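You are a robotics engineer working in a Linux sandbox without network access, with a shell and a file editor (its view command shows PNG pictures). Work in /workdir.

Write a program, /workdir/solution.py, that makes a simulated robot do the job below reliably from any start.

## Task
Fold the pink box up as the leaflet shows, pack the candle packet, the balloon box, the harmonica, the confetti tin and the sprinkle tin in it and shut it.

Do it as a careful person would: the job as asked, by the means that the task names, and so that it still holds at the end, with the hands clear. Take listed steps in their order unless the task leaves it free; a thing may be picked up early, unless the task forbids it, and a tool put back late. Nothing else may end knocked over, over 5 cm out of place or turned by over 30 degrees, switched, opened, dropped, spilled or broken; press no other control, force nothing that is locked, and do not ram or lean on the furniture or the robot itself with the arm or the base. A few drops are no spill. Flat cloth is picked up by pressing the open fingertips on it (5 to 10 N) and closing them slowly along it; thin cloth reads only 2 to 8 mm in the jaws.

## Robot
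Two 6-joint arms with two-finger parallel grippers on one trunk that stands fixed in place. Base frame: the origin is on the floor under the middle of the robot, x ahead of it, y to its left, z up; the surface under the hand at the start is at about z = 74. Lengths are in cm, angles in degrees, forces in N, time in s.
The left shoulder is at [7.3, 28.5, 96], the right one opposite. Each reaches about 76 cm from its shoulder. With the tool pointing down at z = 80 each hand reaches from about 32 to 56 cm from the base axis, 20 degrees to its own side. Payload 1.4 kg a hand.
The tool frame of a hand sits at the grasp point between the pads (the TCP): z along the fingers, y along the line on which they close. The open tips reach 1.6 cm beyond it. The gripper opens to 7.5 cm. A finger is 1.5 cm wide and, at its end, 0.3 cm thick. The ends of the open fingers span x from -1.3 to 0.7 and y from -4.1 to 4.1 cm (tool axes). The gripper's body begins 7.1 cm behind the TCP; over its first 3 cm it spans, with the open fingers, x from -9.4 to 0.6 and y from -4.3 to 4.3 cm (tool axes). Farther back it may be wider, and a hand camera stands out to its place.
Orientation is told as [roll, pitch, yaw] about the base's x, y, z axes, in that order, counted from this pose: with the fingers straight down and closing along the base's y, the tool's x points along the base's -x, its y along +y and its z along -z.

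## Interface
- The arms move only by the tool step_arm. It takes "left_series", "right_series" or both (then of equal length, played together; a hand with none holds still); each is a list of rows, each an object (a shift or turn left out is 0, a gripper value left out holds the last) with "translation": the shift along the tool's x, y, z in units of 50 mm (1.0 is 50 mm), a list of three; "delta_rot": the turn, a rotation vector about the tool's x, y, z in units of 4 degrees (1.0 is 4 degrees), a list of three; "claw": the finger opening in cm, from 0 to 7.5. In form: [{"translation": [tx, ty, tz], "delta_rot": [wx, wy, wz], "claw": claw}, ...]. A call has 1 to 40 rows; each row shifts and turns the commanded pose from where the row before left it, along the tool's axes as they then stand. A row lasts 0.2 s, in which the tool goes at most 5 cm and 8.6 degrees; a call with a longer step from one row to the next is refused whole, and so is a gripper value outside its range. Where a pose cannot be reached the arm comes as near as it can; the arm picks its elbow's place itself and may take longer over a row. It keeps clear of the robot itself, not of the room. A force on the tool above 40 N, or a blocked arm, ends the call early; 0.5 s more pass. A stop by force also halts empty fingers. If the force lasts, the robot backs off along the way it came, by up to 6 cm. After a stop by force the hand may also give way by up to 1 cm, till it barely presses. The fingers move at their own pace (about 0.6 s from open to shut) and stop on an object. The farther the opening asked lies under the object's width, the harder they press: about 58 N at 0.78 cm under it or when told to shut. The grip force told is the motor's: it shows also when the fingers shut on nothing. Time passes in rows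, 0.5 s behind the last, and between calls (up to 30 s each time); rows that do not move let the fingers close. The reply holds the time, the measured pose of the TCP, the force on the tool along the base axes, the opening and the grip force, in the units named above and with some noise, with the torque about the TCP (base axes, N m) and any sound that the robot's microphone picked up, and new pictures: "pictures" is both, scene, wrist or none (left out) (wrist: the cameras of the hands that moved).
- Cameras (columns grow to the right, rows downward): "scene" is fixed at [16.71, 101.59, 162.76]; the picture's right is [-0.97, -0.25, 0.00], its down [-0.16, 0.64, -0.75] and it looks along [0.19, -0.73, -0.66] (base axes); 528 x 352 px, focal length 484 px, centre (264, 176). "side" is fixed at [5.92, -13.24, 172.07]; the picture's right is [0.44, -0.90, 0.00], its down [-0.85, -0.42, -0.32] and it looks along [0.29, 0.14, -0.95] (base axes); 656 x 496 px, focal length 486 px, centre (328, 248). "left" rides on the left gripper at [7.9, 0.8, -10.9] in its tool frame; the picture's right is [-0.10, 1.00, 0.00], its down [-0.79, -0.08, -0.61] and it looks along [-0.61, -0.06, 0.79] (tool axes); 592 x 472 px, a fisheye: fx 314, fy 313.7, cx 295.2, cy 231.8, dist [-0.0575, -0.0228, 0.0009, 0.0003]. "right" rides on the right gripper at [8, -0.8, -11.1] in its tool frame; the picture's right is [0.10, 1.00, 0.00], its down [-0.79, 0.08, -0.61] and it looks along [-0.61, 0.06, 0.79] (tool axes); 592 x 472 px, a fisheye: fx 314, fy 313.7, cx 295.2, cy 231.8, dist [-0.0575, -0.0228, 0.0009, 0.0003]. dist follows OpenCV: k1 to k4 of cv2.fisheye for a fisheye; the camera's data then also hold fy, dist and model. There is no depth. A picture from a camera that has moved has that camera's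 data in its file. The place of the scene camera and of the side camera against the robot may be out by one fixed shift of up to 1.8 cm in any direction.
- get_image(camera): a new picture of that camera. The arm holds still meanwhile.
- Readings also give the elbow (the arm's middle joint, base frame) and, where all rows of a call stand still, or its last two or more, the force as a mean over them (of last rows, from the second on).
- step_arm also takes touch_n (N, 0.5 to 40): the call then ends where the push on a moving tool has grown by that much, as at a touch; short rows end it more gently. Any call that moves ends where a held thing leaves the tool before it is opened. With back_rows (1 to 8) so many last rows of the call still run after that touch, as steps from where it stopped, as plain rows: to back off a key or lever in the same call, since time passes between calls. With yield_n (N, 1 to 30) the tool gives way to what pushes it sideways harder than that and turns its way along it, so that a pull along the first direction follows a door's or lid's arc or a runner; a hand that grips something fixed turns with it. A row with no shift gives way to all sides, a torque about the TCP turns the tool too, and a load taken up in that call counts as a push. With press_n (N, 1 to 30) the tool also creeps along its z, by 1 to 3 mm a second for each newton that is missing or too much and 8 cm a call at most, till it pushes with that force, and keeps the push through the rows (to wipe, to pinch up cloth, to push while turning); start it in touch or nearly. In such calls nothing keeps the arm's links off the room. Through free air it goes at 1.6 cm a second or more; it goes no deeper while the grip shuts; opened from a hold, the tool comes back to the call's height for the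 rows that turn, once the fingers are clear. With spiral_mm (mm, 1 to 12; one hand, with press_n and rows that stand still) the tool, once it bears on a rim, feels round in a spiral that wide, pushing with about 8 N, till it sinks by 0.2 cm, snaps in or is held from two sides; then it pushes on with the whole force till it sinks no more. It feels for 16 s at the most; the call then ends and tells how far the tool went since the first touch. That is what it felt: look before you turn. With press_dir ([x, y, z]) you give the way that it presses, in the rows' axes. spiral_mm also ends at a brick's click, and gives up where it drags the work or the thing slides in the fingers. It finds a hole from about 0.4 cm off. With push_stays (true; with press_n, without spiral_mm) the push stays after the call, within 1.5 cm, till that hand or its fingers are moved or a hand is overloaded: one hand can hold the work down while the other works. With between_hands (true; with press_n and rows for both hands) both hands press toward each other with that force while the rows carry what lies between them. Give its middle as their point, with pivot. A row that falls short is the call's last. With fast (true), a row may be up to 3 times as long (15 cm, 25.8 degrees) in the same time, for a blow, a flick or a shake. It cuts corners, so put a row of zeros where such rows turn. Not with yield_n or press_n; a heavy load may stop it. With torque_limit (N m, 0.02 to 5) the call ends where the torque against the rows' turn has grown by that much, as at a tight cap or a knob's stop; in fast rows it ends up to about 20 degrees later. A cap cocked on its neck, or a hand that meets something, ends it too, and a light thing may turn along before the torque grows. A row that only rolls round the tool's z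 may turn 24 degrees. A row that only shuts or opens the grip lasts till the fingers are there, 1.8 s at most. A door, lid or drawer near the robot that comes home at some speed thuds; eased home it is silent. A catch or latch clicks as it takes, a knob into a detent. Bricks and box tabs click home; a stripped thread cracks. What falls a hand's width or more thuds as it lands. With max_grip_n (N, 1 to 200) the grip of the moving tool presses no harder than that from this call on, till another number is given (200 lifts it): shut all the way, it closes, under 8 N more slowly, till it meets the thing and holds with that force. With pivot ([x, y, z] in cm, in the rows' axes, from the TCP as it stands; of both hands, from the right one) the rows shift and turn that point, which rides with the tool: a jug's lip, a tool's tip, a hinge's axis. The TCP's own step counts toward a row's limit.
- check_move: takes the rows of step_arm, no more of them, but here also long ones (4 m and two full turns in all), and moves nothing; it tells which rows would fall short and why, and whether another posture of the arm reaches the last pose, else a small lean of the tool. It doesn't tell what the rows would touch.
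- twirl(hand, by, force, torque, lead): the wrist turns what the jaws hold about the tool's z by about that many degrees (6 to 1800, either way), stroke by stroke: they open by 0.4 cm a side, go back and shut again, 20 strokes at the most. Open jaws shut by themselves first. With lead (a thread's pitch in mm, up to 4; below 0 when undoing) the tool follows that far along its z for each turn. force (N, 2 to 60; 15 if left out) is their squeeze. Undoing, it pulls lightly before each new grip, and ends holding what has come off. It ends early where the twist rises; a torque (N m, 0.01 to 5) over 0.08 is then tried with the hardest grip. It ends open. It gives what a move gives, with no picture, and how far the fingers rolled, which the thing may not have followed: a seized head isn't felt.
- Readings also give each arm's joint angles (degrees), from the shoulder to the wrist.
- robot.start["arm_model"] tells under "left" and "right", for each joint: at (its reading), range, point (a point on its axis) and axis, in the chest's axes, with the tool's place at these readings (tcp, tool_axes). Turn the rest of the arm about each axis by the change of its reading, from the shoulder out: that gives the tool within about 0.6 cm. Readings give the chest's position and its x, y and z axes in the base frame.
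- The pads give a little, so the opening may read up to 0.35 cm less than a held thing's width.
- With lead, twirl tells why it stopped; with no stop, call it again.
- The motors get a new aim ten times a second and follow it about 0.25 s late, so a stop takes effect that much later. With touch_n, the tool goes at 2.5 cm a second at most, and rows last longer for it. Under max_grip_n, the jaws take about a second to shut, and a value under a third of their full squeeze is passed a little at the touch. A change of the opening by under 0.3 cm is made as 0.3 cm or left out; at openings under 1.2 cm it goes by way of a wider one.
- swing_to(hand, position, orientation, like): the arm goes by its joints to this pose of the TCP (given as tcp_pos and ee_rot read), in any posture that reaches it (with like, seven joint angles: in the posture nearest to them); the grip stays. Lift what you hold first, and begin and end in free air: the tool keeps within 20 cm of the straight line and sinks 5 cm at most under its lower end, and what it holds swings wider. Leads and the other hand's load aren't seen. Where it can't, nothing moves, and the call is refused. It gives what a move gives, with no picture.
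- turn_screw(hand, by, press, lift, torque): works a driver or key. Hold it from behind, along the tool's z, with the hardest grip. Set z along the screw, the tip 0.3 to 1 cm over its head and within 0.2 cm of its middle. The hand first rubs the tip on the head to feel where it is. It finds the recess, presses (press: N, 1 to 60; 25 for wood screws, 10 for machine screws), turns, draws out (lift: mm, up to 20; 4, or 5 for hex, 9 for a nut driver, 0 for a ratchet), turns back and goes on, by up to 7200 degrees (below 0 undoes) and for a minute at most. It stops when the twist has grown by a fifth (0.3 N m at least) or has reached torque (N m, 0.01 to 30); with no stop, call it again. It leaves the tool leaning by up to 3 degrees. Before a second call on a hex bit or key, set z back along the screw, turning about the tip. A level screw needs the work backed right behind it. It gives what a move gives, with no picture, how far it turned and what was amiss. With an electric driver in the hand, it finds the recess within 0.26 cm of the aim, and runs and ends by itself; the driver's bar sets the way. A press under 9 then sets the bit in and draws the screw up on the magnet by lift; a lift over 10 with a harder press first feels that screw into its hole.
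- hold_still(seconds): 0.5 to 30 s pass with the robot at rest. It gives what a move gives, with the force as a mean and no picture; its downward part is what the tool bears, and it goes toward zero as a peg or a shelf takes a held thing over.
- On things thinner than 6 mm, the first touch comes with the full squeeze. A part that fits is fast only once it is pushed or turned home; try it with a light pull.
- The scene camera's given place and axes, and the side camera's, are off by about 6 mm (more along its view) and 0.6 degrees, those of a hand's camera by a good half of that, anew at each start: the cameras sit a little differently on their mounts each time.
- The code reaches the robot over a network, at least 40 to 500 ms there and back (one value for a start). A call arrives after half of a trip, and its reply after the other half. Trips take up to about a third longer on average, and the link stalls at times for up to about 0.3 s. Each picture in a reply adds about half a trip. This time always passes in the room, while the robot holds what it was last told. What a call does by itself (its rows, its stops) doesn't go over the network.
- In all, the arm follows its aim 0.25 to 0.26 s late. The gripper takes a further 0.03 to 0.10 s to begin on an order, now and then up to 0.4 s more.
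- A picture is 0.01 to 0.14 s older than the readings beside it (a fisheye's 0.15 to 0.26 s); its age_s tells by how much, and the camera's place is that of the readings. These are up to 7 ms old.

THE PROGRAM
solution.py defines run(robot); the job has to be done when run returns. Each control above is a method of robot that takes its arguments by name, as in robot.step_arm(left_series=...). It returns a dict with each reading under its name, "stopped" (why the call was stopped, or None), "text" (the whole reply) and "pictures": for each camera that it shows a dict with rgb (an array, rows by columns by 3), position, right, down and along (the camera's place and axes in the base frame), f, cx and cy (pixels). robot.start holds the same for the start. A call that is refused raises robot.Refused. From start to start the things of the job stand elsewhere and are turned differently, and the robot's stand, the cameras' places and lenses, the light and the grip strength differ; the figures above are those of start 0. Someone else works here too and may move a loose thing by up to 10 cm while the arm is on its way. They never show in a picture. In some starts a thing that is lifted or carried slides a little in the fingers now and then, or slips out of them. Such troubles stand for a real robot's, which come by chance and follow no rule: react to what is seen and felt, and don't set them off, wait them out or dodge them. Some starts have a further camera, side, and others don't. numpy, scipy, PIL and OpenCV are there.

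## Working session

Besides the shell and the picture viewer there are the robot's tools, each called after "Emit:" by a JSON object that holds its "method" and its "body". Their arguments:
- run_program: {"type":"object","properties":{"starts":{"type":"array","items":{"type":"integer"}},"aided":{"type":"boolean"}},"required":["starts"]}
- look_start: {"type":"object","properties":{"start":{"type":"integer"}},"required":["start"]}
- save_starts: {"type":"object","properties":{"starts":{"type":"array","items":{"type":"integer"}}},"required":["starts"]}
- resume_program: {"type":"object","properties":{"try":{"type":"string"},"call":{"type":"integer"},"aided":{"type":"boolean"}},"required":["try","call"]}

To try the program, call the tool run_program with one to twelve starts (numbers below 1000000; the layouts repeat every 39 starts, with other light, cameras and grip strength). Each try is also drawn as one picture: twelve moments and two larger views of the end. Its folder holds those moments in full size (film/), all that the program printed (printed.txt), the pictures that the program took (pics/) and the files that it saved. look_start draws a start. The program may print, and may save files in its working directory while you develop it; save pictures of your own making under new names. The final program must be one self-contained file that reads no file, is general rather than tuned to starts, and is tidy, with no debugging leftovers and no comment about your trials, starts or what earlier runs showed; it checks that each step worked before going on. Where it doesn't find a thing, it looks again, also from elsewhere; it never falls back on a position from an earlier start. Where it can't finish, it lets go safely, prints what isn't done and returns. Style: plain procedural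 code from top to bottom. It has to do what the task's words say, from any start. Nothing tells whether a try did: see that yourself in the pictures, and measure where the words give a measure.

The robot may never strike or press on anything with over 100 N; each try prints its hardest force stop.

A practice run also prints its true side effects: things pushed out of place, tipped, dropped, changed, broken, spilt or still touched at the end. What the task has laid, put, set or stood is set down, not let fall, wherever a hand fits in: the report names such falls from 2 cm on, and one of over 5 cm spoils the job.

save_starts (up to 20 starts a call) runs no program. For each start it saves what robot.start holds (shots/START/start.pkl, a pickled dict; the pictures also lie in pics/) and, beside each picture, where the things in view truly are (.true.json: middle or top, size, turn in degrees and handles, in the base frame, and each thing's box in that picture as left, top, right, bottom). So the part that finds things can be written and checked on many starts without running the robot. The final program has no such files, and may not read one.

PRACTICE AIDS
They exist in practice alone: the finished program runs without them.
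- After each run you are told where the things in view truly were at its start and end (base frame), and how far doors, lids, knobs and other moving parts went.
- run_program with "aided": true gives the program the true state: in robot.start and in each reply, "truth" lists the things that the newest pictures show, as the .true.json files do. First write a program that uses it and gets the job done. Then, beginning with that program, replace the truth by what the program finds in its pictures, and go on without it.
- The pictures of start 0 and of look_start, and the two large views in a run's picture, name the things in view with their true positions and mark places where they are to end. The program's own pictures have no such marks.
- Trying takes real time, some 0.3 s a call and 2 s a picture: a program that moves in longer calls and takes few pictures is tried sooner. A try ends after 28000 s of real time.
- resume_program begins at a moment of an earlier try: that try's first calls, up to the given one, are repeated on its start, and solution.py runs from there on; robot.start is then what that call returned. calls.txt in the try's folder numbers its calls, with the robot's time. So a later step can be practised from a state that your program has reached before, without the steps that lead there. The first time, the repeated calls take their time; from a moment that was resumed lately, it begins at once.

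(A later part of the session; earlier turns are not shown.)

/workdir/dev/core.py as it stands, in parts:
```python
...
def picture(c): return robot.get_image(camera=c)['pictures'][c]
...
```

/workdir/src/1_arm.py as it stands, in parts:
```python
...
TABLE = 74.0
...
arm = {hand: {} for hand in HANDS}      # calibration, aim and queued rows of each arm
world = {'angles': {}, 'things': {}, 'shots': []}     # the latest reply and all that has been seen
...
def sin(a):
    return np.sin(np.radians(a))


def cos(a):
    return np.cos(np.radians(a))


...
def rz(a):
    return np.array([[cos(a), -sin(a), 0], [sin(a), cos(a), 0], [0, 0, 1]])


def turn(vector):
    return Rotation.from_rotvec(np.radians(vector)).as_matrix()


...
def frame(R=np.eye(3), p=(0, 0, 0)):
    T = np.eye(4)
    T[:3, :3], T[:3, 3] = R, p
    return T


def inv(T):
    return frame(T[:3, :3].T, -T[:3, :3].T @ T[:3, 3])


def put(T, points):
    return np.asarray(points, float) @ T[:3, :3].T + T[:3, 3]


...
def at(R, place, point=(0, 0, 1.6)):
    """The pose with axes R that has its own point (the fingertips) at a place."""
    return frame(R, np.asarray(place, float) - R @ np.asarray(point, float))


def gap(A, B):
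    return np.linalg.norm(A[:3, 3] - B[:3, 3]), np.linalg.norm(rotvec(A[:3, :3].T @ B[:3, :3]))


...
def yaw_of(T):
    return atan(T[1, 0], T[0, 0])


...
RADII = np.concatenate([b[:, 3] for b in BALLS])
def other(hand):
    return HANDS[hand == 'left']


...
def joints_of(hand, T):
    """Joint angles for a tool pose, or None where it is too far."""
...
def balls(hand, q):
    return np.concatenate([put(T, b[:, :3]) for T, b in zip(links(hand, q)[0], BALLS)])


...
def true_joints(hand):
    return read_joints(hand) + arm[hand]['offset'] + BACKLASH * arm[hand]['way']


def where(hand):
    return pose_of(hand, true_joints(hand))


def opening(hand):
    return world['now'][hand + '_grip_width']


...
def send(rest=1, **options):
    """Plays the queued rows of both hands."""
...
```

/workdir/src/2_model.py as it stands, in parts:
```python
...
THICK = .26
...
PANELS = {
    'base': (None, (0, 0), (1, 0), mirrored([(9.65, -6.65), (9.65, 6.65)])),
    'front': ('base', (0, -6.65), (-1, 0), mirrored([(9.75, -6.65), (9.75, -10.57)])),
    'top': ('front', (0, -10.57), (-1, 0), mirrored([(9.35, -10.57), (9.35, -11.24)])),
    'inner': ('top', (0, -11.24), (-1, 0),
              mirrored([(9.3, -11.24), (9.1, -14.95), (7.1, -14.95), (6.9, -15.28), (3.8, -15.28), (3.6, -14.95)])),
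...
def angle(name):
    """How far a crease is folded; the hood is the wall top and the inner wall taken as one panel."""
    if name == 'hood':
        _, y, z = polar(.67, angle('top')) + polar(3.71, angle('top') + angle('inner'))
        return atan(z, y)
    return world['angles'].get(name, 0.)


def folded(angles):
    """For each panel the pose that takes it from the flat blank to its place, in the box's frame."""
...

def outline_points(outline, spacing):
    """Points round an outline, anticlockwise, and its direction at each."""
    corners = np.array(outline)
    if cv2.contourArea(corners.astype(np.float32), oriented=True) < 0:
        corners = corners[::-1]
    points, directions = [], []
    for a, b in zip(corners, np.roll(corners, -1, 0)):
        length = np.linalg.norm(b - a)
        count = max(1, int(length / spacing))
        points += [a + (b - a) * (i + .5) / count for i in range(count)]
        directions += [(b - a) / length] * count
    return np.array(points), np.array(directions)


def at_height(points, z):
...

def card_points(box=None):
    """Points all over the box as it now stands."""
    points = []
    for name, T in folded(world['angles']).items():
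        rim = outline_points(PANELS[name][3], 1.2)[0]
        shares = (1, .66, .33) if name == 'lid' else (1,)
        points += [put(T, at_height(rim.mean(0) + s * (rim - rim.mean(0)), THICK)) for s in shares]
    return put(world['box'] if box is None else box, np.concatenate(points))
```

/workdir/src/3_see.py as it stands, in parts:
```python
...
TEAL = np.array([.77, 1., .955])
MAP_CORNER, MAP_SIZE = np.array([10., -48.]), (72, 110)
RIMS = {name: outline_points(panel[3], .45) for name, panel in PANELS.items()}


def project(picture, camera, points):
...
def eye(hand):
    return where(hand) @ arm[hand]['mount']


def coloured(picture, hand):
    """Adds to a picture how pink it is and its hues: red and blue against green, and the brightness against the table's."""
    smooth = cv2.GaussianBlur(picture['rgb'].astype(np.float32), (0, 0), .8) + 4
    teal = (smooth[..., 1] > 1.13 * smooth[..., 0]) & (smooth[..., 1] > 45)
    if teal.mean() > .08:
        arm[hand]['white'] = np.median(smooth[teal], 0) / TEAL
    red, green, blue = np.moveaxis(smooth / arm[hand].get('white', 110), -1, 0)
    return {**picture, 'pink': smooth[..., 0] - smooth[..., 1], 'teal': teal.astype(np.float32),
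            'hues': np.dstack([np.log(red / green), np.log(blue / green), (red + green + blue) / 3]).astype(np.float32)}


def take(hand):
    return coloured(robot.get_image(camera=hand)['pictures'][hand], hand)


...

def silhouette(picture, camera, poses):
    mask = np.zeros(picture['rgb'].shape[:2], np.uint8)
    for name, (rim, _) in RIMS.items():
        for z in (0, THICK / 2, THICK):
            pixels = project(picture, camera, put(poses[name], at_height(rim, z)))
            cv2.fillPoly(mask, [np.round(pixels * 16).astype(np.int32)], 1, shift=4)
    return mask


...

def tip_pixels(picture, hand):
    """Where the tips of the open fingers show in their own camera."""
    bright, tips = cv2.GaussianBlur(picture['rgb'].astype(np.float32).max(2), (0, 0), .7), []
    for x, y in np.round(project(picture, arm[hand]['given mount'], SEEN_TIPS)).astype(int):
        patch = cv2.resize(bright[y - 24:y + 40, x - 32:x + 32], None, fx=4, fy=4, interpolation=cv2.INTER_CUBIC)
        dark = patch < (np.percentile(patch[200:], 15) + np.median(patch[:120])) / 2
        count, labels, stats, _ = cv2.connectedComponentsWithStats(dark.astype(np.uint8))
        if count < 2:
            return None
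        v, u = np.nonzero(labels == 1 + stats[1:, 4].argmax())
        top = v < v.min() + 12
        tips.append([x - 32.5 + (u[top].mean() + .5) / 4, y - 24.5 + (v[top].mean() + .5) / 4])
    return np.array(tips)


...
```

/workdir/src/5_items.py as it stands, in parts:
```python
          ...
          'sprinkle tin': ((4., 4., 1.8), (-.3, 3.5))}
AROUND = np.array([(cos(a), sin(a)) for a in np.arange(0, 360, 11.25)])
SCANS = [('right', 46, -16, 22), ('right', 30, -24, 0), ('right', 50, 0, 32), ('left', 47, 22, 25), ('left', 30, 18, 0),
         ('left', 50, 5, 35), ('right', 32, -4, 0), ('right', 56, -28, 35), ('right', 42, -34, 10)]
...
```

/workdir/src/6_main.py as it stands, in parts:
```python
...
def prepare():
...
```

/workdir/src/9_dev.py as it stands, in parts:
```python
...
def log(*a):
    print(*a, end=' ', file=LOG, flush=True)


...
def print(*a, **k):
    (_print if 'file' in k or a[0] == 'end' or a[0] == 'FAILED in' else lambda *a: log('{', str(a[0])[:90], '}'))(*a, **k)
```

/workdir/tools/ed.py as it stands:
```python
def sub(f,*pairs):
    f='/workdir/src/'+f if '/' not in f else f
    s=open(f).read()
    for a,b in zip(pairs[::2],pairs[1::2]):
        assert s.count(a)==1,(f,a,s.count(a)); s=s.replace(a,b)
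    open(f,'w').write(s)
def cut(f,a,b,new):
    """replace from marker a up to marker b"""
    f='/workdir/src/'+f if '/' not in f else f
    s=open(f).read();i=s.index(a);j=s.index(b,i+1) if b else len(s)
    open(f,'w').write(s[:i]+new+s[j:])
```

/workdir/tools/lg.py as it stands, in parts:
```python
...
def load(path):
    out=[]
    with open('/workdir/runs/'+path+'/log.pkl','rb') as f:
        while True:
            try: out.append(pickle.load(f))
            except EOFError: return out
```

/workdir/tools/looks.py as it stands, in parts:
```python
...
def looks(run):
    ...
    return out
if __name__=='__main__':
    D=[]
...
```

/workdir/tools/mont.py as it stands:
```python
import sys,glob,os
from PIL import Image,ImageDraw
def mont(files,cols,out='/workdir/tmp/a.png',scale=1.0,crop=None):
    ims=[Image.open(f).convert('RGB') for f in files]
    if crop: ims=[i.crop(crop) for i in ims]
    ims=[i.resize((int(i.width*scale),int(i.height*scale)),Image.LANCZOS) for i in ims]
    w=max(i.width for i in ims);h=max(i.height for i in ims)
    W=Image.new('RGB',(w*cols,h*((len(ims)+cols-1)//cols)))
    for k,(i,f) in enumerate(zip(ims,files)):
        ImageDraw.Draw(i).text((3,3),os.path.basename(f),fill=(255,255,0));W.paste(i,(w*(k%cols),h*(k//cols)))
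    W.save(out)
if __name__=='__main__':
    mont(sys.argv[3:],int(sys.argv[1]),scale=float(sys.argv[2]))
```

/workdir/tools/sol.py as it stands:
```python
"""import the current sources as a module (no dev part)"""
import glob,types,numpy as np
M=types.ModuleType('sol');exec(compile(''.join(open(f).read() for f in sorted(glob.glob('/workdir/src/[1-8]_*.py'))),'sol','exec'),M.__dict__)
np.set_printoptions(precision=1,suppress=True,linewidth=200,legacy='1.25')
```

View /workdir/tmp/a.png

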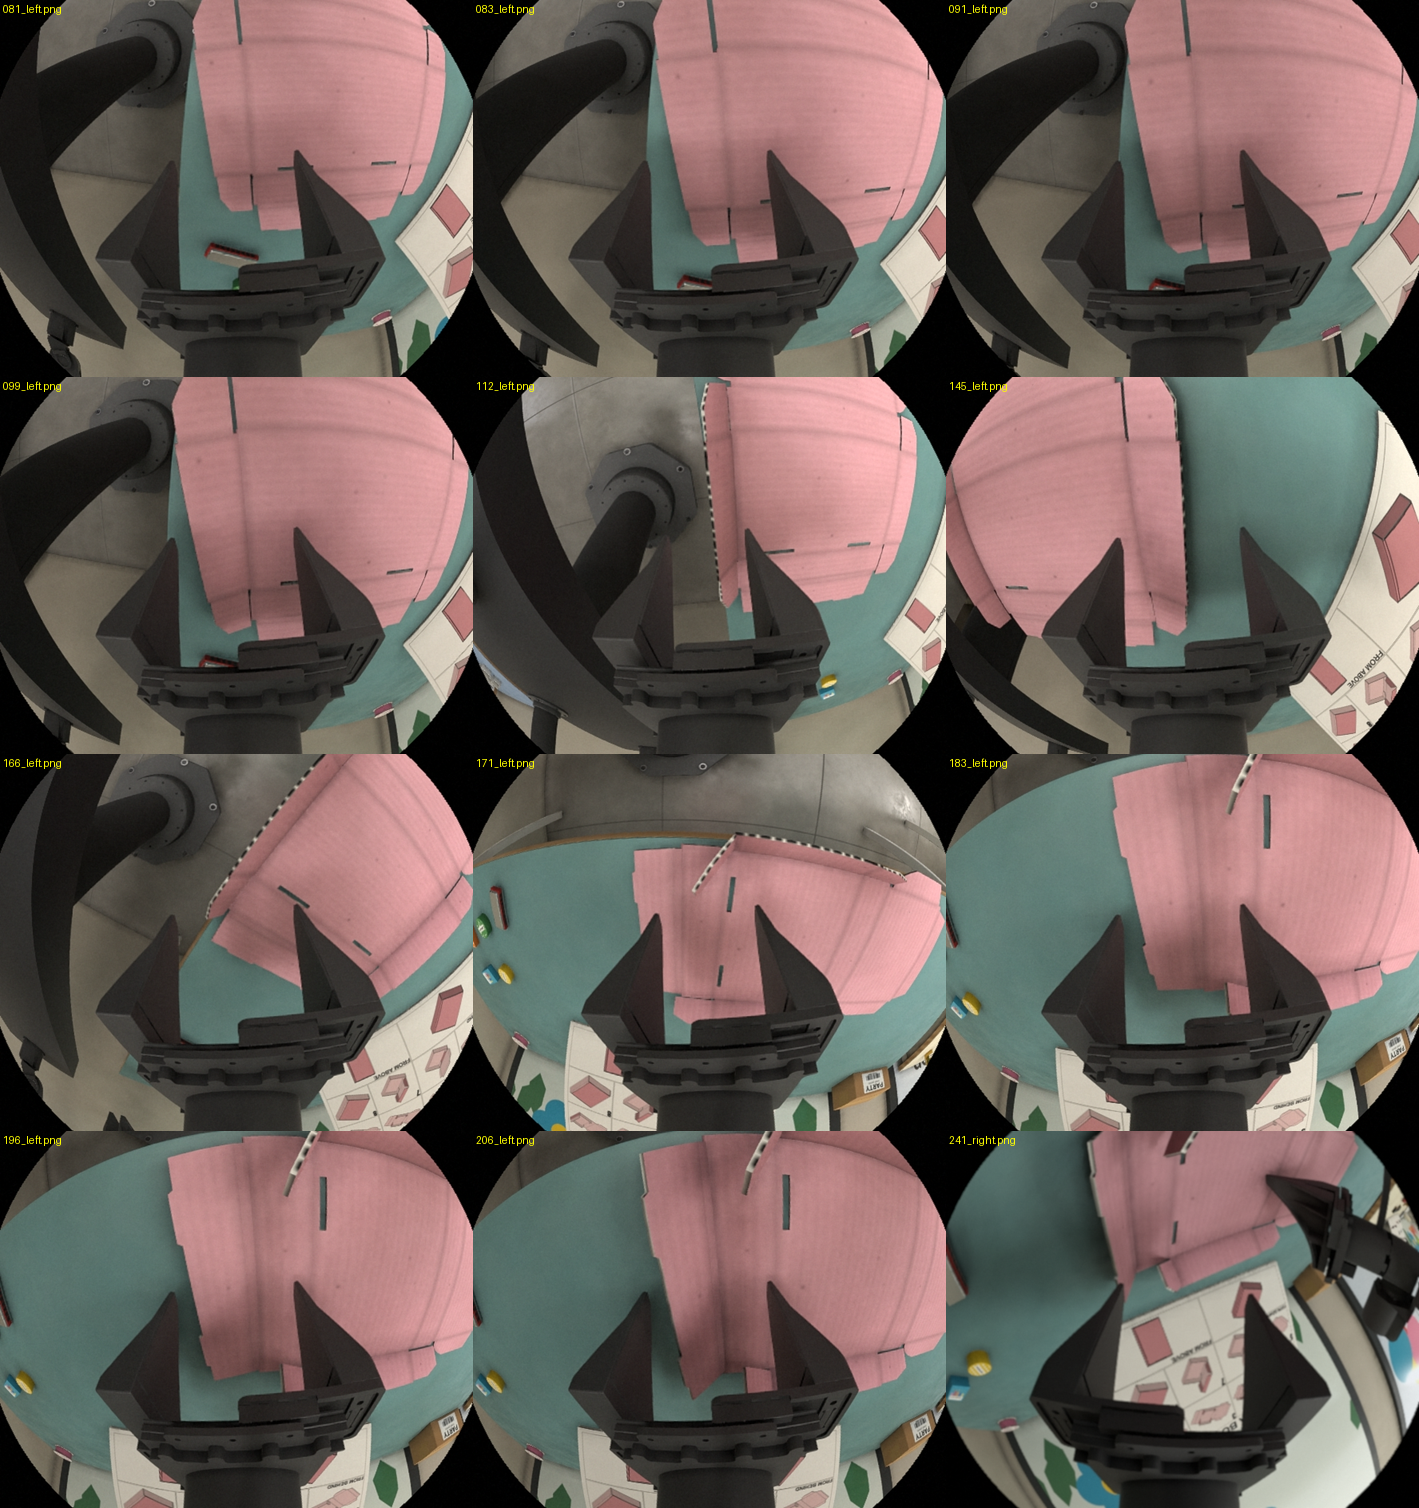

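```bash
cd /workdir && python - <<'E'
import pickle,sys
sys.path.insert(0,'/workdir/tools')
from mont import mont
D=pickle.load(open('/workdir/tmp/looks.pkl','rb'))
L={d['n']:d for d in D if d['run']=='116_start32'}
ns=[216,223,230,270,308,327,336,368,383,402,404,410,415,422,488,651]
mont([L[n]['pic'] for n in ns],4,scale=.66)
for n in ns: print(n,L[n]['names'][:1],*[f'{k}={v:.0f}' for k,v in L[n]['true'].items() if abs(v)>1 and (n<280 or k[:2] in('ba','li','fl','wi'))])
E
```

```text
216 ('front',) sideL=52 front earL=105 front=87 top=50 inner=2 sideR=56 front earR=105
223 ('front',) sideL=79 front earL=93 front=87 top=50 inner=2 sideR=56 front earR=104
230 ('front',) sideL=76 front earL=94 front=87 top=50 inner=2 sideR=82 front earR=90
270 ('front',) sideL=88 front earL=90 front=90 top=74 inner=105 sideR=88 front earR=90
308 ('flap',) flap=48
327 ('wingL',) wingL=23 flap=48
336 ('wingL',) wingL=91 flap=48
368 () wingL=91 flap=48 wingR=92
383 ('back earR',) wingL=91 back earR=91 flap=48 wingR=92
402 ('back earL',) back earL=92 wingL=91 back earR=91 flap=48 wingR=92
404 ('back',) back earL=92 wingL=91 back earR=91 flap=48 wingR=92
410 ('back',) back earL=92 back=12 wingL=89 back earR=91 flap=36 wingR=92
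415 ('back',) back earL=92 back=42 lid=7 wingL=89 back earR=91 flap=48 wingR=92
422 ('sideL',) back earL=92 back=41 lid=7 wingL=89 back earR=91 flap=48 wingR=92
488 () back earL=92 back=41 lid=7 wingL=89 back earR=91 flap=48 wingR=92
651 ('back',) back earL=89 back=87 lid=96 wingL=90 back earR=110 flap=83 wingR=88
```

View /workdir/tmp/a.png

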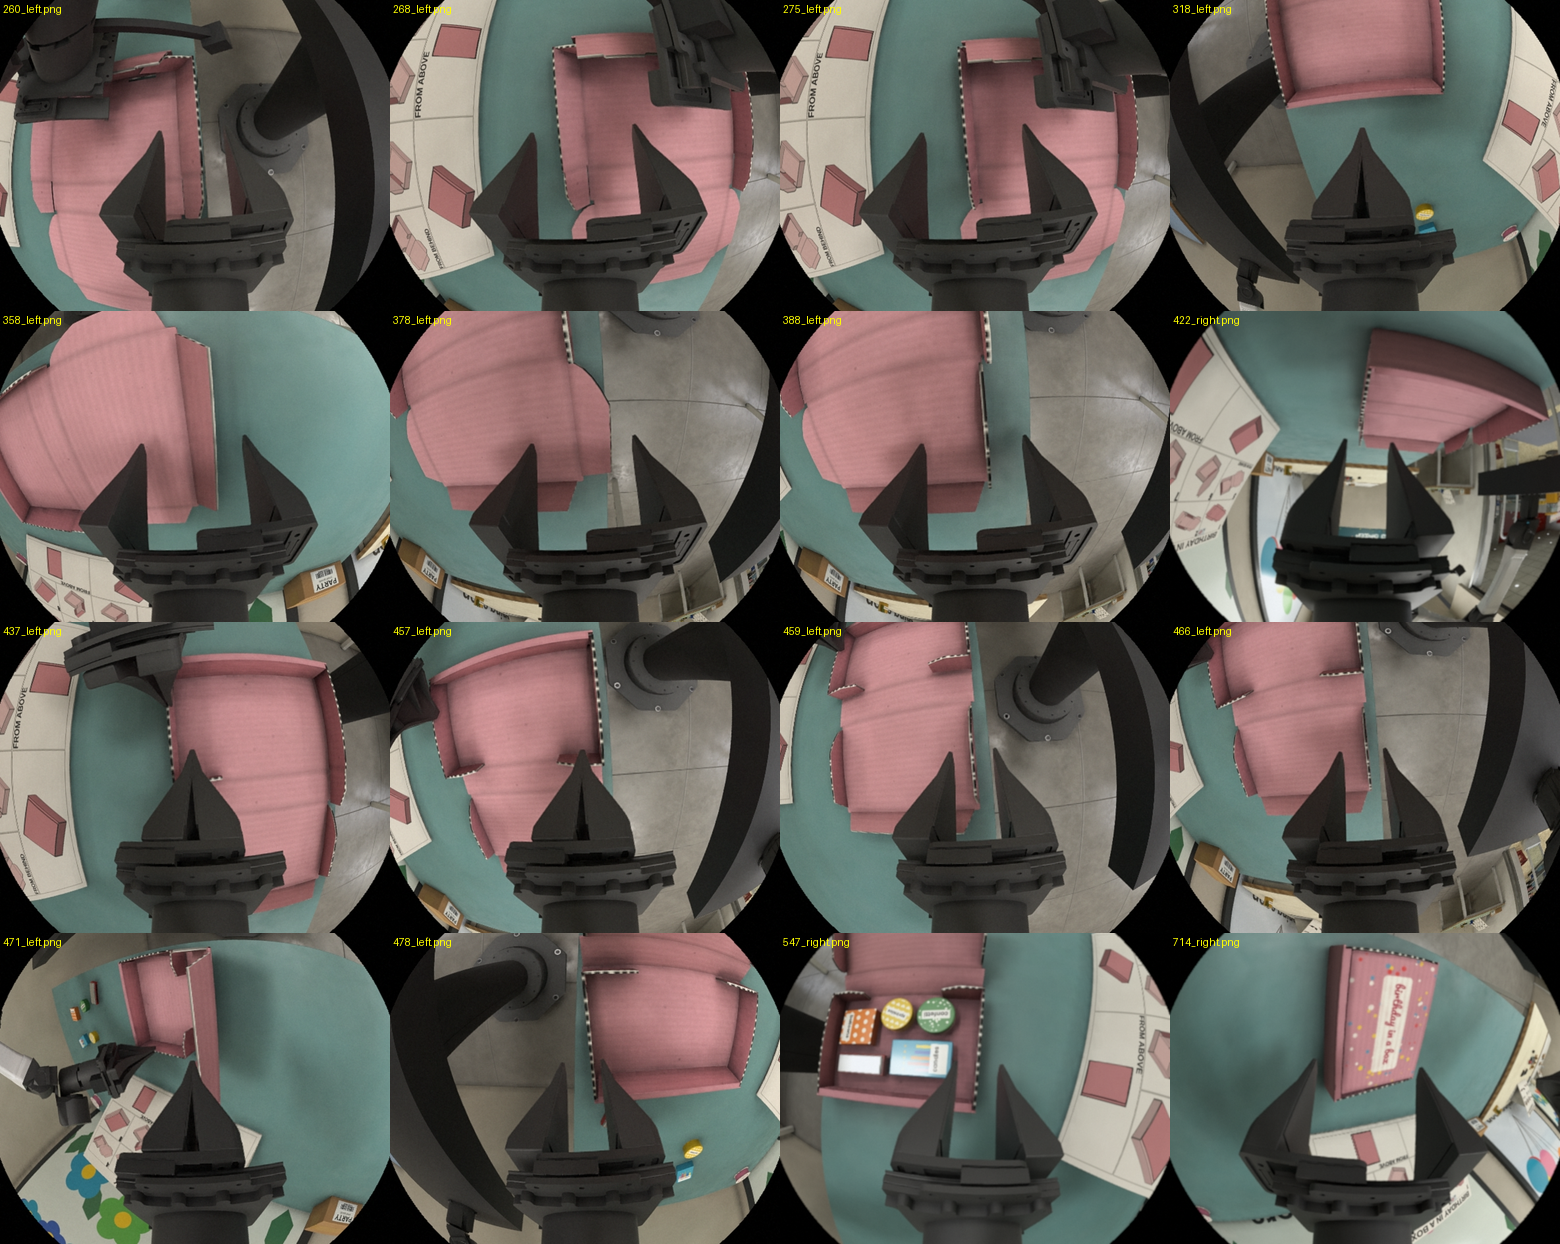

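```bash
cd /workdir && cp -r src tmp/src_ctx11 && python - <<'E'
import sys;sys.path.insert(0,'tools')
from ed import *
sub('1_arm.py',"    return Rotation.from_rotvec(np.radians(vector)).as_matrix()","    return cv2.Rodrigues(np.radians(np.array(vector, float)))[0]")
cut('2_model.py',"def outline_points(","def card_points(",'''def outline_points(outline, spacing):
    """Points round an outline, anticlockwise, its corners among them."""
    corners = np.array(outline)
    if cv2.contourArea(corners.astype(np.float32), oriented=True) < 0:
        corners = corners[::-1]
    return np.concatenate([np.linspace(a, b, max(1, int(np.linalg.norm(b - a) / spacing)), endpoint=False)
                           for a, b in zip(corners, np.roll(corners, -1, 0))])


def at_height(points, z):
    return np.c_[points, np.full(len(points), z)]


''')
sub('2_model.py',"outline_points(PANELS[name][3], 1.2)[0]","outline_points(PANELS[name][3], 1.2)")
sub('3_see.py',"RIMS = {name: outline_points(panel[3], .45) for name, panel in PANELS.items()}\n","")
cut('3_see.py',"def silhouette(","def tip_pixels(",'''def hand_mask(picture, hand):
    """Where the picture shows the scene and not the robot's hands or the dark outside the lens."""
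    mask, mount = np.zeros(picture['pink'].shape, np.uint8), arm[hand]['mount']
    rows, columns = np.indices(mask.shape)
    mask[np.hypot(columns - picture['cx'], rows - picture['cy']) < 275] = 1
    finger = np.array([(.7, -.05, 1.7), (.7, .4, 1.7), (.9, 2.1, -2.4), (1.3, 3.4, -4.6), (1.3, 1.5, -7.2), (1.3, -.05, -7.2),
                       (-6, -.05, -5.5), (-1.1, -.05, 1.7)])
    body = [(x, y, z) for x, z in ((.3, -5.6), (3.3, -7.5), (4, -12)) for y in (-5.2, 0, 5.2)]
    for part in (body, *((finger + [0, opening(hand) / 2, 0]) * [1, side, 1] for side in (1, -1))):
        cv2.fillPoly(mask, [cv2.convexHull(project(picture, mount, part).astype(np.int32))], 0)
    q, camera = true_joints(other(hand)), eye(hand)
    tips = put(where(other(hand)), [(-.5, side * (opening(other(hand)) / 2 + y), z) for side in (1, -1) for y, z in ((.3, .5), (1, -2), (1.5, -4))])
    for centre, radius in zip(np.r_[balls(other(hand), q), tips], np.r_[RADII, [1.2, 1.8, 2.3] * 2]):
        x, y, z = put(inv(camera), centre)
        if z > radius:
            ball = centre + radius * np.r_[at_height(AROUND, 0), at_height(AROUND, 0)[:, ::-1], at_height(AROUND, 0)[:, [0, 2, 1]]]
            cv2.fillPoly(mask, [cv2.convexHull(project(picture, camera, ball).astype(np.int32))], 0)
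    return cv2.erode(mask, np.ones((7, 7), np.uint8))


''')
sub('5_items.py',"AROUND = np.array([(cos(a), sin(a)) for a in np.arange(0, 360, 11.25)])\n","")
sub('3_see.py',"MAP_CORNER, MAP_SIZE =","AROUND = np.array([(cos(a), sin(a)) for a in np.arange(0, 360, 11.25)])\nMAP_CORNER, MAP_SIZE =")
E
cat > tools/lookset.py <<'E'
"""set M up as it was at a logged look"""
import sys,pickle,glob;sys.path.insert(0,'/workdir/tools')
from sol import *
import cv2
D=pickle.load(open('/workdir/tmp/looks.pkl','rb'))
def setup(d):
    h=d['hand'];o=M.other(h);T={h:d['tool'],o:d['other']};w={h:d['claw'],o:d['other_claw']}
    M.where=lambda x:T[x];M.opening=lambda x:w[x];M.true_joints=lambda x:M.joints_of(x,T[x])
    M.arm[h]['mount']=M.inv(d['tool'])@d['eye']
    if M.arm[h].get('run')!=d['run']:
        M.arm[h]['run']=d['run'];M.arm[h]['white']=pickle.load(open(f"/workdir/runs/{d['run']}/prepare.ck",'rb'))[0][h].get('white',110) if glob.glob(f"/workdir/runs/{d['run']}/prepare.ck") else 110
    M.world.update(box=d['box'].copy(),angles=dict(d['angles']))
    return M.coloured({**d['lens'],'rgb':cv2.imread(d['pic'])[...,::-1].copy()},h)
def tbox(d):
    b=d['tb'];return b and d['gauge']@M.frame(M.rz(b['yaw']),[*b['centre'][:2],74])
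def sheet(ims,cols,scale,out='/workdir/tmp/a.png'):
    ims=[cv2.resize(i,None,fx=scale,fy=scale,interpolation=cv2.INTER_AREA) for i in ims];ims+=[0*ims[0]]*(-len(ims)%cols)
    cv2.imwrite(out,np.vstack([np.hstack(ims[i:i+cols]) for i in range(0,len(ims),cols)])[...,::-1])
E
python - <<'E'
import sys;sys.path.insert(0,'/workdir/tools')
from lookset import *
L={d['n']:d for d in D if d['run']=='116_start32'};ims=[]
for n in (61,198,216,223,383,488):
    d=L[n];p=setup(d);m=M.hand_mask(p,d['hand']);im=(255*(p['rgb']/255)**.6).astype(np.uint8)
    cv2.drawContours(im,cv2.findContours(m,cv2.RETR_LIST,cv2.CHAIN_APPROX_NONE)[0],-1,(255,255,0),1);ims.append(im)
sheet(ims,3,.8)
E
```

```text
(no output)
```

View /workdir/tmp/a.png

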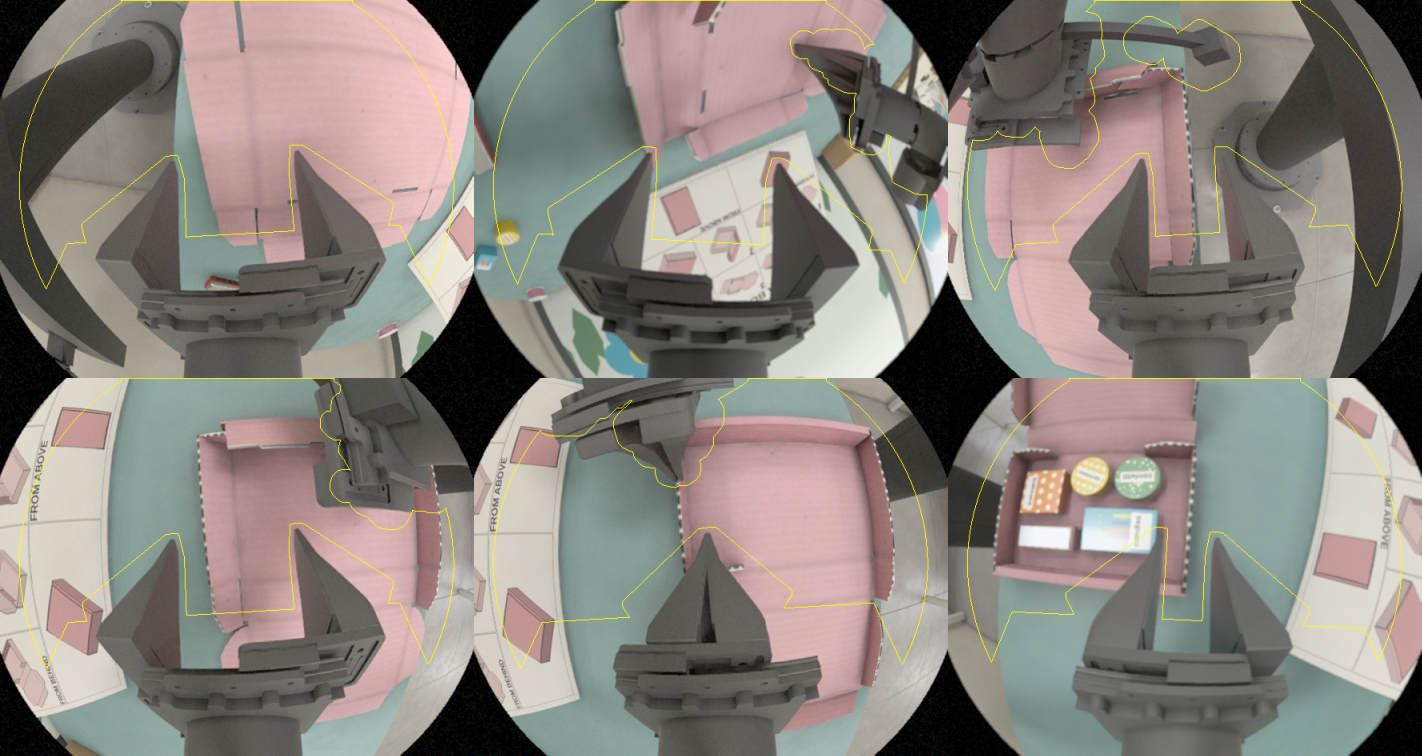

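```bash
cd /workdir && python - <<'E'
import sys;sys.path.insert(0,'/workdir/tools')
from lookset import *
from scipy.optimize import least_squares
L={d['n']:d for d in D if d['run']=='116_start32'}
for n,pts in ((61,[(172,162),(128,222),(96,258),(100,268),(140,302),(180,290),(297,152),(335,210),(385,255),(375,280),(240,266),(320,264),(145,292),(140,322),(185,342),(182,378),(352,322),(302,340),(302,378)]),(383,[(233,154),(171,247),(172,268),(296,250),(141,270),(141,318),(347,282),(345,318)])):
    d=L[n];p=setup(d);print(d['claw'])
    for u in pts:
        x=least_squares(lambda x:M.project(p,M.arm['left']['mount'],[.65,*x])-np.array(u)/.8,[0,-3]).x;print(u,x,end=' ')
    print()
E
```

```text
7.5
(172, 162) [-3.8  1.4] (128, 222) [-5.1 -3.7] (96, 258) [-6.2 -6. ] (100, 268) [-5.8 -6.5] (140, 302) [-3.4 -7.9] (180, 290) [-1.9 -7.3] (297, 152) [3.9 1.4] (335, 210) [ 4.6 -3.8] (385, 255) [ 6.1 -6.7] (375, 280) [ 5.3 -7.7] (240, 266) [ 0.3 -6.3] (320, 264) [ 3.3 -6.6] (145, 292) [-3.2 -7.5] (140, 322) [-3.2 -8.8] (185, 342) [-1.5 -9.4] (182, 378) [ -1.5 -10.8] (352, 322) [ 4.  -9.2] (302, 340) [ 2.2 -9.5] (302, 378) [  2.1 -10.9] 
0.0
(233, 154) [-0.   1.7] (171, 247) [-2.6 -5.2] (172, 268) [-2.3 -6.3] (296, 250) [ 2.5 -5.8] (141, 270) [-3.7 -6.4] (141, 318) [-3.2 -8.6] (347, 282) [ 4.1 -7.5] (345, 318) [ 3.7 -9. ] 
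```

```bash
cd /workdir && python - <<'E'
import sys;sys.path.insert(0,'tools')
from ed import *
cut('3_see.py',"def hand_mask(","def tip_pixels(",'''def clear_view(picture, hand):
    """Where a picture shows the scene, and not the robot's hands or the dark round the lens."""
    rows, columns = np.indices(picture['pink'].shape)
    mask = (np.hypot(columns - picture['cx'], rows - picture['cy']) < 285).astype(np.uint8)
    finger = np.array([(.65, 0, 1.8), (.65, .35, 1.7), (.65, 2.7, -5.6), (.65, 2.3, -7.8), (-4.3, 0, -4.8)]) + [0, opening(hand) / 2, 0]
    body = np.array([(.65, 0, -6.2), (.65, 4.2, -6.2), (.65, 4.2, -9.3), (.65, 2.3, -11.5), (.65, -2.3, -11.5)])
    parts = [put(where(hand), part * [1, side, 1]) for part in (finger, body) for side in (1, -1)]
    tips = [(-.5, side * (opening(other(hand)) / 2 + y), z) for side in (1, -1) for y, z in ((.3, .5), (1, -2), (1.5, -5))]
    ball = np.concatenate([np.roll(at_height(AROUND, 0), k, 1) for k in range(3)])
    for centre, radius in zip(np.r_[balls(other(hand), true_joints(other(hand))), put(where(other(hand)), tips)],
                              np.r_[RADII + .6, [1.3, 2.2, 3.2] * 2]):
        if put(inv(eye(hand)), centre)[2] > radius / 2:
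            parts.append(centre + radius * ball)
    for part in parts:
        cv2.fillPoly(mask, [cv2.convexHull(project(picture, eye(hand), part).astype(np.int32))], 0)
    return cv2.erode(mask, np.ones((7, 7), np.uint8))


def draw(picture, camera, angles):
    """The model as a camera in the box's frame sees it: where it is pink, and the pixels and visibility of its strips."""
    poses = np.array(list(folded(angles).values()))
    corners = placed(poses, STRIPS, OWNER)
    pixels, middle = project(picture, camera, corners), corners.mean(1)
    facing = (np.einsum('nij,nj->ni', poses[OWNER, :3, :3], FACING) * (camera[:3, 3] - middle)).sum(1) > 0
    visible = np.ones(len(middle), bool)
    mask, fixed = np.zeros(picture['pink'].shape, np.uint8), np.round(16 * pixels).astype(np.int32)
    for k, T in enumerate(poses):
        viewer, local = put(inv(T), camera[:3, 3]), put(inv(T), middle)
        share = (THICK / 2 - viewer[2]) / (local[:, 2] - viewer[2] + 1e-9)
        visible &= (share < 0) | (share > .985) | (panel_at(viewer + share[:, None] * (local - viewer)) != k)
        for corner in (0, 3):
            cv2.fillPoly(mask, [fixed[(OWNER == k) & (FACING[:, 2] == 0), corner]], 1, shift=4)
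    for strip in fixed[CUT & facing & visible]:
        cv2.fillConvexPoly(mask, strip, 0, shift=4)
    return mask, pixels, visible


def expected_edges(picture, camera, angles):
    """The model's borders between pink and not pink in clear view: flat points, their panels, pixels and normals."""
    mask, pixels, visible = draw(picture, camera, angles)
    points, owner = np.r_[STRIPS[:, :2].mean(1), STRIPS[:, 2:].mean(1)], np.r_[OWNER, OWNER]
    ends = np.r_[pixels[:, :2], pixels[:, 2:]]
    pixels, tangent = ends.mean(1), ends[:, 1] - ends[:, 0]
    length = np.linalg.norm(tangent, axis=1)
    normal = tangent[:, ::-1] * [1, -1] / (length[:, None] + 1e-9)
    ahead, behind = (sample(mask, pixels + d * normal, 0) for d in (1.6, -1.6))
    normal[ahead > behind] *= -1
    good = (ahead != behind) & np.r_[visible, visible] & (length > 2) & (sample(picture['clear'], pixels, 0) > 0)
    return points[good], owner[good], pixels[good], normal[good]


def sample(image, pixels, order=1):
    return map_coordinates(image, [pixels[..., 1], pixels[..., 0]], order=order)


def find_edges(picture, camera, angles, width):
    """The expected borders that the picture shows within width pixels, as they are found there, and how many were expected."""
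    points, owner, pixels, normal = expected_edges(picture, camera, angles)
    steps = np.arange(-width - 3, width + 3.01, .5)
    across = pixels[:, None] + steps[None, :, None] * normal[:, None]
    value, sure = sample(picture['pink'], across), sample(picture['evidence'], across)
    drop = (value[:, :-4] - value[:, 4:])[:, 3:-3]
    edge = (sure[:, :-10] > .3) & (np.minimum(sure[:, 8:-2], sure[:, 10:]) < -.1) & (drop > 5)
    edge[:, 1:-1] &= (drop[:, 1:-1] >= drop[:, :-2]) & (drop[:, 1:-1] >= drop[:, 2:])
    rank = (edge * np.minimum(drop, 15) / (1 + (steps[5:-5] / width) ** 2))[:, 1:-1]
    i, k = np.arange(len(points)), rank.argmax(1) + 1
    bend = np.minimum(drop[i, k - 1] - 2 * drop[i, k] + drop[i, k + 1], -1e-3)
    offset = steps[k + 5] + .5 * np.clip(.5 * (drop[i, k - 1] - drop[i, k + 1]) / bend, -1, 1)
    good = rank.max(1, initial=0) > 0
    return (points[good], owner[good], (pixels + offset[:, None] * normal)[good], normal[good]), len(points)


def misfit(picture, camera, angles, found):
    points, owner, pixels, normal = found
    return ((project(picture, camera, placed(np.array(list(folded(angles).values())), points, owner)) - pixels) * normal).sum(1)


def fit_edges(picture, camera, angles, loose, widths, doubt):
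    """Lays the model's borders on the picture's by moving the camera and the loose creases, each as far as it is in doubt.

    Returns the camera, the angles, the borders found and the share of the expected ones that fit.
    """
    def state(x):
        R = rz(x[5]) @ turn([*x[3:5], 0]) @ camera[:3, :3]
        return frame(R, camera[:3, 3] + x[:3]), {**angles, **{name: angles.get(name, 0.) + by for name, by in zip(loose, x[6:])}}

    doubt = np.r_[doubt, list(loose.values())]
    x = np.zeros(len(doubt))
    for width in widths:
        found, expected = find_edges(picture, *state(x), width)
        error = misfit(picture, *state(x), found)
        slopes = np.array([misfit(picture, *state(x + by), found) - error for by in np.eye(len(x)) / 50]).T * 50
        step = np.zeros(len(x))
        for _ in range(8):
            weight = 1 / (1 + ((error + slopes @ step) / max(1, width / 3)) ** 2) / max(3, width)
            step = -np.linalg.solve(slopes.T * weight @ slopes + np.diag(doubt ** -2.), slopes.T * weight @ error + x / doubt ** 2)
        x = x + step
    return *state(x), found, np.sum(np.abs(error + slopes @ step) < 1.5) / (expected + 10)


def agreement(picture, camera, angles):
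    return float(picture['evidence'][draw(picture, camera, angles)[0] > 0].sum())


def slide(picture, camera, angles, ignored, reach):
    """The camera's pose after a search for how far the box has slid, by the borders of all but the ignored panels."""
    points, owner, _, normal = expected_edges(picture, camera, angles)
    used = ~np.isin(owner, [k for k, name in enumerate(PANELS) if hangs_on(name, ignored)])
    points, normal = placed(np.array(list(folded(angles).values())), points, owner)[used][::2], normal[used][::2]
    soft = cv2.GaussianBlur(picture['evidence'], (0, 0), 3)
    shifts = np.array([(x, y, 0) for x in np.arange(-reach, reach + .1, .4) for y in np.arange(-reach, reach + .1, .4)])
    best = []
    for yaw in np.arange(-3 * reach, 3 * reach + .1, 1.2):
        pixels = project(picture, camera, points @ rz(yaw).T + shifts[:, None])
        score = np.minimum(sample(soft, pixels - 5 * normal, 0), -sample(soft, pixels + 5 * normal, 0)).clip(0).sum(1)
        score -= 2 * np.hypot(np.linalg.norm(shifts, axis=1), yaw / 4)
        best.append((score.max(), inv(frame(rz(yaw), shifts[score.argmax()])) @ camera))
    return max(best, key=lambda fit: fit[0])[1]


def fit_box(picture, camera, names, reach):
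    """Camera, angles and the quality of the fit, when the named creases may have been folded to any angle."""
    angles = dict(world['angles'])
    loose = {name: 20 if name in names else 3 for name in PANELS if name in names or abs(angle(name)) > 4}
    for again in range(2):
        if reach:
            camera = slide(picture, camera, angles, () if again else names, reach if not again else .8)
        for name in names:
            trials = np.arange(0, 121, 4.)
            scores = [agreement(picture, camera, {**angles, name: a}) - 2 * abs(a - angle(name)) for a in trials]
            angles[name] = trials[np.argmax(scores)]
        camera, angles, _, quality = fit_edges(picture, camera, angles, loose, (8, 4, 3) if not again else (4, 3), (1, 1, .15, .5, .5, 3))
    return camera, angles, quality


def look(hand, *names):
    """Finds anew where the box is and how far the named creases are folded."""
    send()
    picture = take(hand)
    names = ['top' if name == 'hood' else name for name in names]
    camera, angles, quality = fit_box(picture, inv(world['box']) @ eye(hand), names, 2.8)
    world['quality'] = quality
    box = eye(hand) @ inv(camera)
    tips = put(where(hand), [0, 0, 1.6])
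    box = at(rz(yaw_of(box)), tips, put(inv(box), tips))
    world.update(box=frame(box[:3, :3], [*box[:2, 3], TABLE]), angles=angles)


''')
sub('3_see.py',"""    return {**picture, 'pink': smooth[..., 0] - smooth[..., 1], 'teal': teal.astype(np.float32),
            'hues': np.dstack([np.log(red / green), np.log(blue / green), (red + green + blue) / 3]).astype(np.float32)}
""","""    picture = {**picture, 'pink': 110 * (red - green), 'teal': teal.astype(np.float32),
               'hues': np.dstack([np.log(red / green), np.log(blue / green), (red + green + blue) / 3]).astype(np.float32)}
    picture['clear'] = clear_view(picture, hand)
    picture['evidence'] = np.clip((picture['hues'][..., 0] - .19) / .08, -1, 1) * picture['clear']
    return picture
""")
sub('2_model.py',"def card_points(",'''def panel_at(points):
    """The number of the panel at points of the flat blank, or -1."""
    cells = np.clip(20 * points[:, :2] + 600.5, 0, 1199).astype(int)
    return PLAN[cells[:, 1], cells[:, 0]]


def hangs_on(name, names):
    return name is not None and (name in names or hangs_on(PANELS[name][0], names))


def placed(poses, points, owner):
    """Points of the flat blank, each taken along with its panel."""
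    return np.einsum('nij,n...j->n...i', poses[owner, :3], np.insert(points, 3, 1, -1))


def make_strips():
    """The narrow faces all round the panels, and the two slots, cut into short strips: corners, normal and panel of each."""
    strips = []
    for k, (_, _, _, outline) in enumerate(PANELS.values()):
        rim = outline_points(outline, .45)
        for a, b in zip(rim, np.roll(rim, -1, 0)):
            normal = np.array([b[1] - a[1], a[0] - b[0], 0]) / np.linalg.norm(b - a)
            strips.append(([(*a, 0), (*b, 0), (*b, THICK), (*a, THICK)], normal, k))
    for sx in (-1, 1):
        quads = [[(x, -5.75), (x + .365, -5.75), (x + .365, -6.2), (x, -6.2)] for x in np.linspace(3.5, 7.15, 10, endpoint=False)]
        for quad in quads + [np.roll(quads[k], 1, 0) for k in (0, 0, -1, -1)]:
            strips.append((at_height(np.array(quad) * [sx, 1], THICK), (0, 0, 1), 0))
    return map(np.array, zip(*strips))


PLAN = np.full((1200, 1200), -1, np.int16)
for number, panel in enumerate(PANELS.values()):
    cv2.fillPoly(PLAN, [np.round(20 * np.array(panel[3]) + 600).astype(np.int32)], number)
STRIPS, FACING, OWNER = make_strips()
CUT = (panel_at(STRIPS.mean(1) + .08 * FACING) < 0) | (FACING[:, 2] > 0)


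def card_points(''')
E
cat > tools/look_test.py <<'E'
"""look_test.py [filter expr] : run look on logged pictures, prior from truth of the previous look"""
import sys,time;sys.path.insert(0,'/workdir/tools')
from lookset import *
from multiprocessing import Pool
def one(i):
    d=D[i];p=setup(d);M.take=lambda h:p;M.send=lambda:None;t=time.time()
    names=[k for k in d['names']]
    M.look(d['hand'],*names);B=tbox(d);tips=M.put(d['tool'],[0,0,1.6])
    e=(M.put(M.inv(M.world['box']),tips)-M.put(M.inv(B),tips))[:2] if B is not None else np.zeros(2)
    ns=[('top' if n=='hood' else n) for n in names]
    return dict(i=i,e=e,yaw=M.yaw_of(M.inv(B)@M.world['box']) if B is not None else 0,q=M.world['quality'],t=time.time()-t,shove=M.gap(B,d['box']) if B is not None else (0,0),
        a={n:(M.angle(n),d['true'].get(n,0)) for n in M.PANELS if n in ns or abs(M.angle(n)-d['true'].get(n,0))>6},box=M.world['box'],angles=M.world['angles'])
def line(r):
    d=D[r['i']];return f"{r['i']} {d['run'][:3]}/{d['run'][9:]} {d['n']} {d['hand'][0]} e={r['e'][0]:.2f},{r['e'][1]:.2f} y{r['yaw']:.1f} q{r['q']:.2f} sh{r['shove'][0]:.1f}/{r['shove'][1]:.0f} "+' '.join(f'{n}={a:.0f}/{b:.0f}' for n,(a,b) in r['a'].items() if abs(a-b)>3)
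if __name__=='__main__':
    I=[i for i,d in enumerate(D) if eval(sys.argv[1])]
    with Pool(2) as P:R=P.map(one,I,8)
    pickle.dump(R,open('/workdir/tmp/look_res.pkl','wb'))
    E=np.array([np.linalg.norm(r['e']) for r in R]);A=np.array([abs(a-b) for r in R for n,(a,b) in r['a'].items()])
    print(len(R),'t %.1f'%np.mean([r['t'] for r in R]),'pos mm',np.percentile(10*E,[50,90,99]),'ang',np.percentile(A,[50,90,99]),'q',np.percentile([100*r['q'] for r in R],[1,10,50]))
    bad=[r for r in R if np.linalg.norm(r['e'])>float(sys.argv[2]) or any(abs(a-b)>float(sys.argv[3]) for a,b in r['a'].values())]
    print(len(bad),'bad')
    for r in bad[:int(sys.argv[4]) if sys.argv[4:] else 25]:print(line(r))
E
export OMP_NUM_THREADS=1 OPENBLAS_NUM_THREADS=1; time python tools/look_test.py "d['run']=='116_start32'" .3 5
```

```text
97 t 0.3 pos mm [ 2.3  4.5 10.4] ang [ 2.9 27.6 97.2] q [36.4 53.1 72.3]
39 bad
104 116/32 67 l e=0.11,-0.19 y0.2 q0.71 sh0.1/0 sideL=17/9
107 116/32 76 l e=0.13,-0.40 y-0.5 q0.73 sh0.3/1 
108 116/32 79 l e=0.13,-0.46 y-0.6 q0.53 sh0.1/0 
109 116/32 81 l e=0.06,-0.36 y-0.7 q0.64 sh0.0/0 
110 116/32 84 l e=0.15,-0.46 y-0.1 q0.64 sh1.5/0 
112 116/32 88 l e=-0.11,-0.16 y-0.5 q0.79 sh0.0/0 sideR=5/0
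118 116/32 112 l e=-0.13,-0.37 y0.1 q0.73 sh2.6/3 
119 116/32 115 l e=-0.08,-0.32 y-0.1 q0.66 sh1.3/1 
122 116/32 123 l e=-0.18,-0.27 y-0.0 q0.79 sh0.0/0 
136 116/32 170 l e=0.04,-0.34 y-0.1 q0.73 sh0.0/0 
138 116/32 195 l e=-0.15,0.04 y-0.0 q0.81 sh0.0/0 top=38/48 inner=13/1
140 116/32 216 l e=0.05,0.05 y0.0 q0.76 sh0.1/0 top=56/50 inner=10/2 front earL=60/105 sideR=70/56 front earR=56/105
141 116/32 223 l e=-0.25,0.22 y0.0 q0.83 sh0.0/0 sideL=84/79 front earL=104/93 front earR=109/104
142 116/32 230 l e=-0.30,0.30 y-0.1 q0.79 sh0.0/0 front=91/87 sideL=81/76 front earR=109/90
143 116/32 270 l e=-0.79,0.67 y-0.0 q0.59 sh0.4/1 front=99/90 top=79/74 inner=4/105 sideL=76/88
144 116/32 277 l e=0.31,1.21 y-0.2 q0.70 sh0.0/0 front=106/89 top=12/90 inner=120/88 sideL=94/89 front earL=114/90 front earR=104/90
158 116/32 330 l e=0.31,0.08 y-0.1 q0.76 sh0.5/2 wingL=54/49
161 116/32 338 l e=-0.61,-0.09 y-0.5 q0.57 sh0.0/0 wingR=7/0
162 116/32 340 l e=-0.54,-0.14 y-0.3 q0.73 sh0.0/0 wingR=6/0
163 116/32 346 l e=-0.45,-0.14 y-0.2 q0.72 sh0.0/0 wingR=11/6
164 116/32 349 l e=-0.53,-0.02 y-0.5 q0.72 sh0.2/1 wingR=16/12
165 116/32 352 l e=-0.39,-0.17 y0.0 q0.71 sh0.3/0 wingR=23/19
172 116/32 383 l e=0.06,-0.13 y0.4 q0.60 sh0.0/0 back earR=0/91
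175 116/32 395 l e=-0.27,-0.23 y-0.4 q0.62 sh0.1/0 
176 116/32 402 l e=-0.08,0.03 y-0.2 q0.72 sh0.0/0 back earL=-1/92
real	0m14.929s
user	0m28.450s
sys	0m0.172s
```

```bash
cd /workdir && cat > tools/look_show.py <<'E'
"""look_show.py SCALE COLS idx.. : fitted borders (green fits, red misses)"""
import sys;sys.path.insert(0,'/workdir/tools')
from lookset import *
ims=[]
for i in sys.argv[3:]:
    d=D[int(i.rstrip('t'))];p=setup(d);M.take=lambda h:p;M.send=lambda:None;keep={}
    if i.endswith('t'): cam,ang,_,_=M.fit_edges(p,M.inv(tbox(d))@d['eye'],d['true'],{},(8,4,3),(1,1,.15,.5,.5,3))
    else:
        f=M.fit_edges
        def spy(*a,**k):
            r=f(*a,**k);keep['r']=r;return r
        M.fit_edges=spy;M.look(d['hand'],*d['names']);M.fit_edges=f;cam,ang=keep['r'][:2]
    im=cv2.resize((255*(p['rgb']/255)**.7).astype(np.uint8),None,fx=2,fy=2,interpolation=cv2.INTER_CUBIC)
    _,_,px,n=M.expected_edges(p,cam,ang);found,_=M.find_edges(p,cam,ang,5);e=M.misfit(p,cam,ang,found)
    for u in px:cv2.circle(im,tuple((2*u+1).astype(int)),2,(0,0,255),-1)
    for u,x,nn in zip(found[2],e,found[3]):cv2.circle(im,tuple((2*(u+x*nn)+1).astype(int)),2,(0,255,0) if abs(x)<1.5 else (255,255,0) if x>0 else (255,0,0),-1)
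    cv2.putText(im,i,(5,30),0,1,(255,255,0),2);ims.append(im[:720])
sheet(ims,int(sys.argv[2]),float(sys.argv[1]))
E
python tools/look_show.py .66 2 104t 112t 162t 108t
```

```text
(no output)
```

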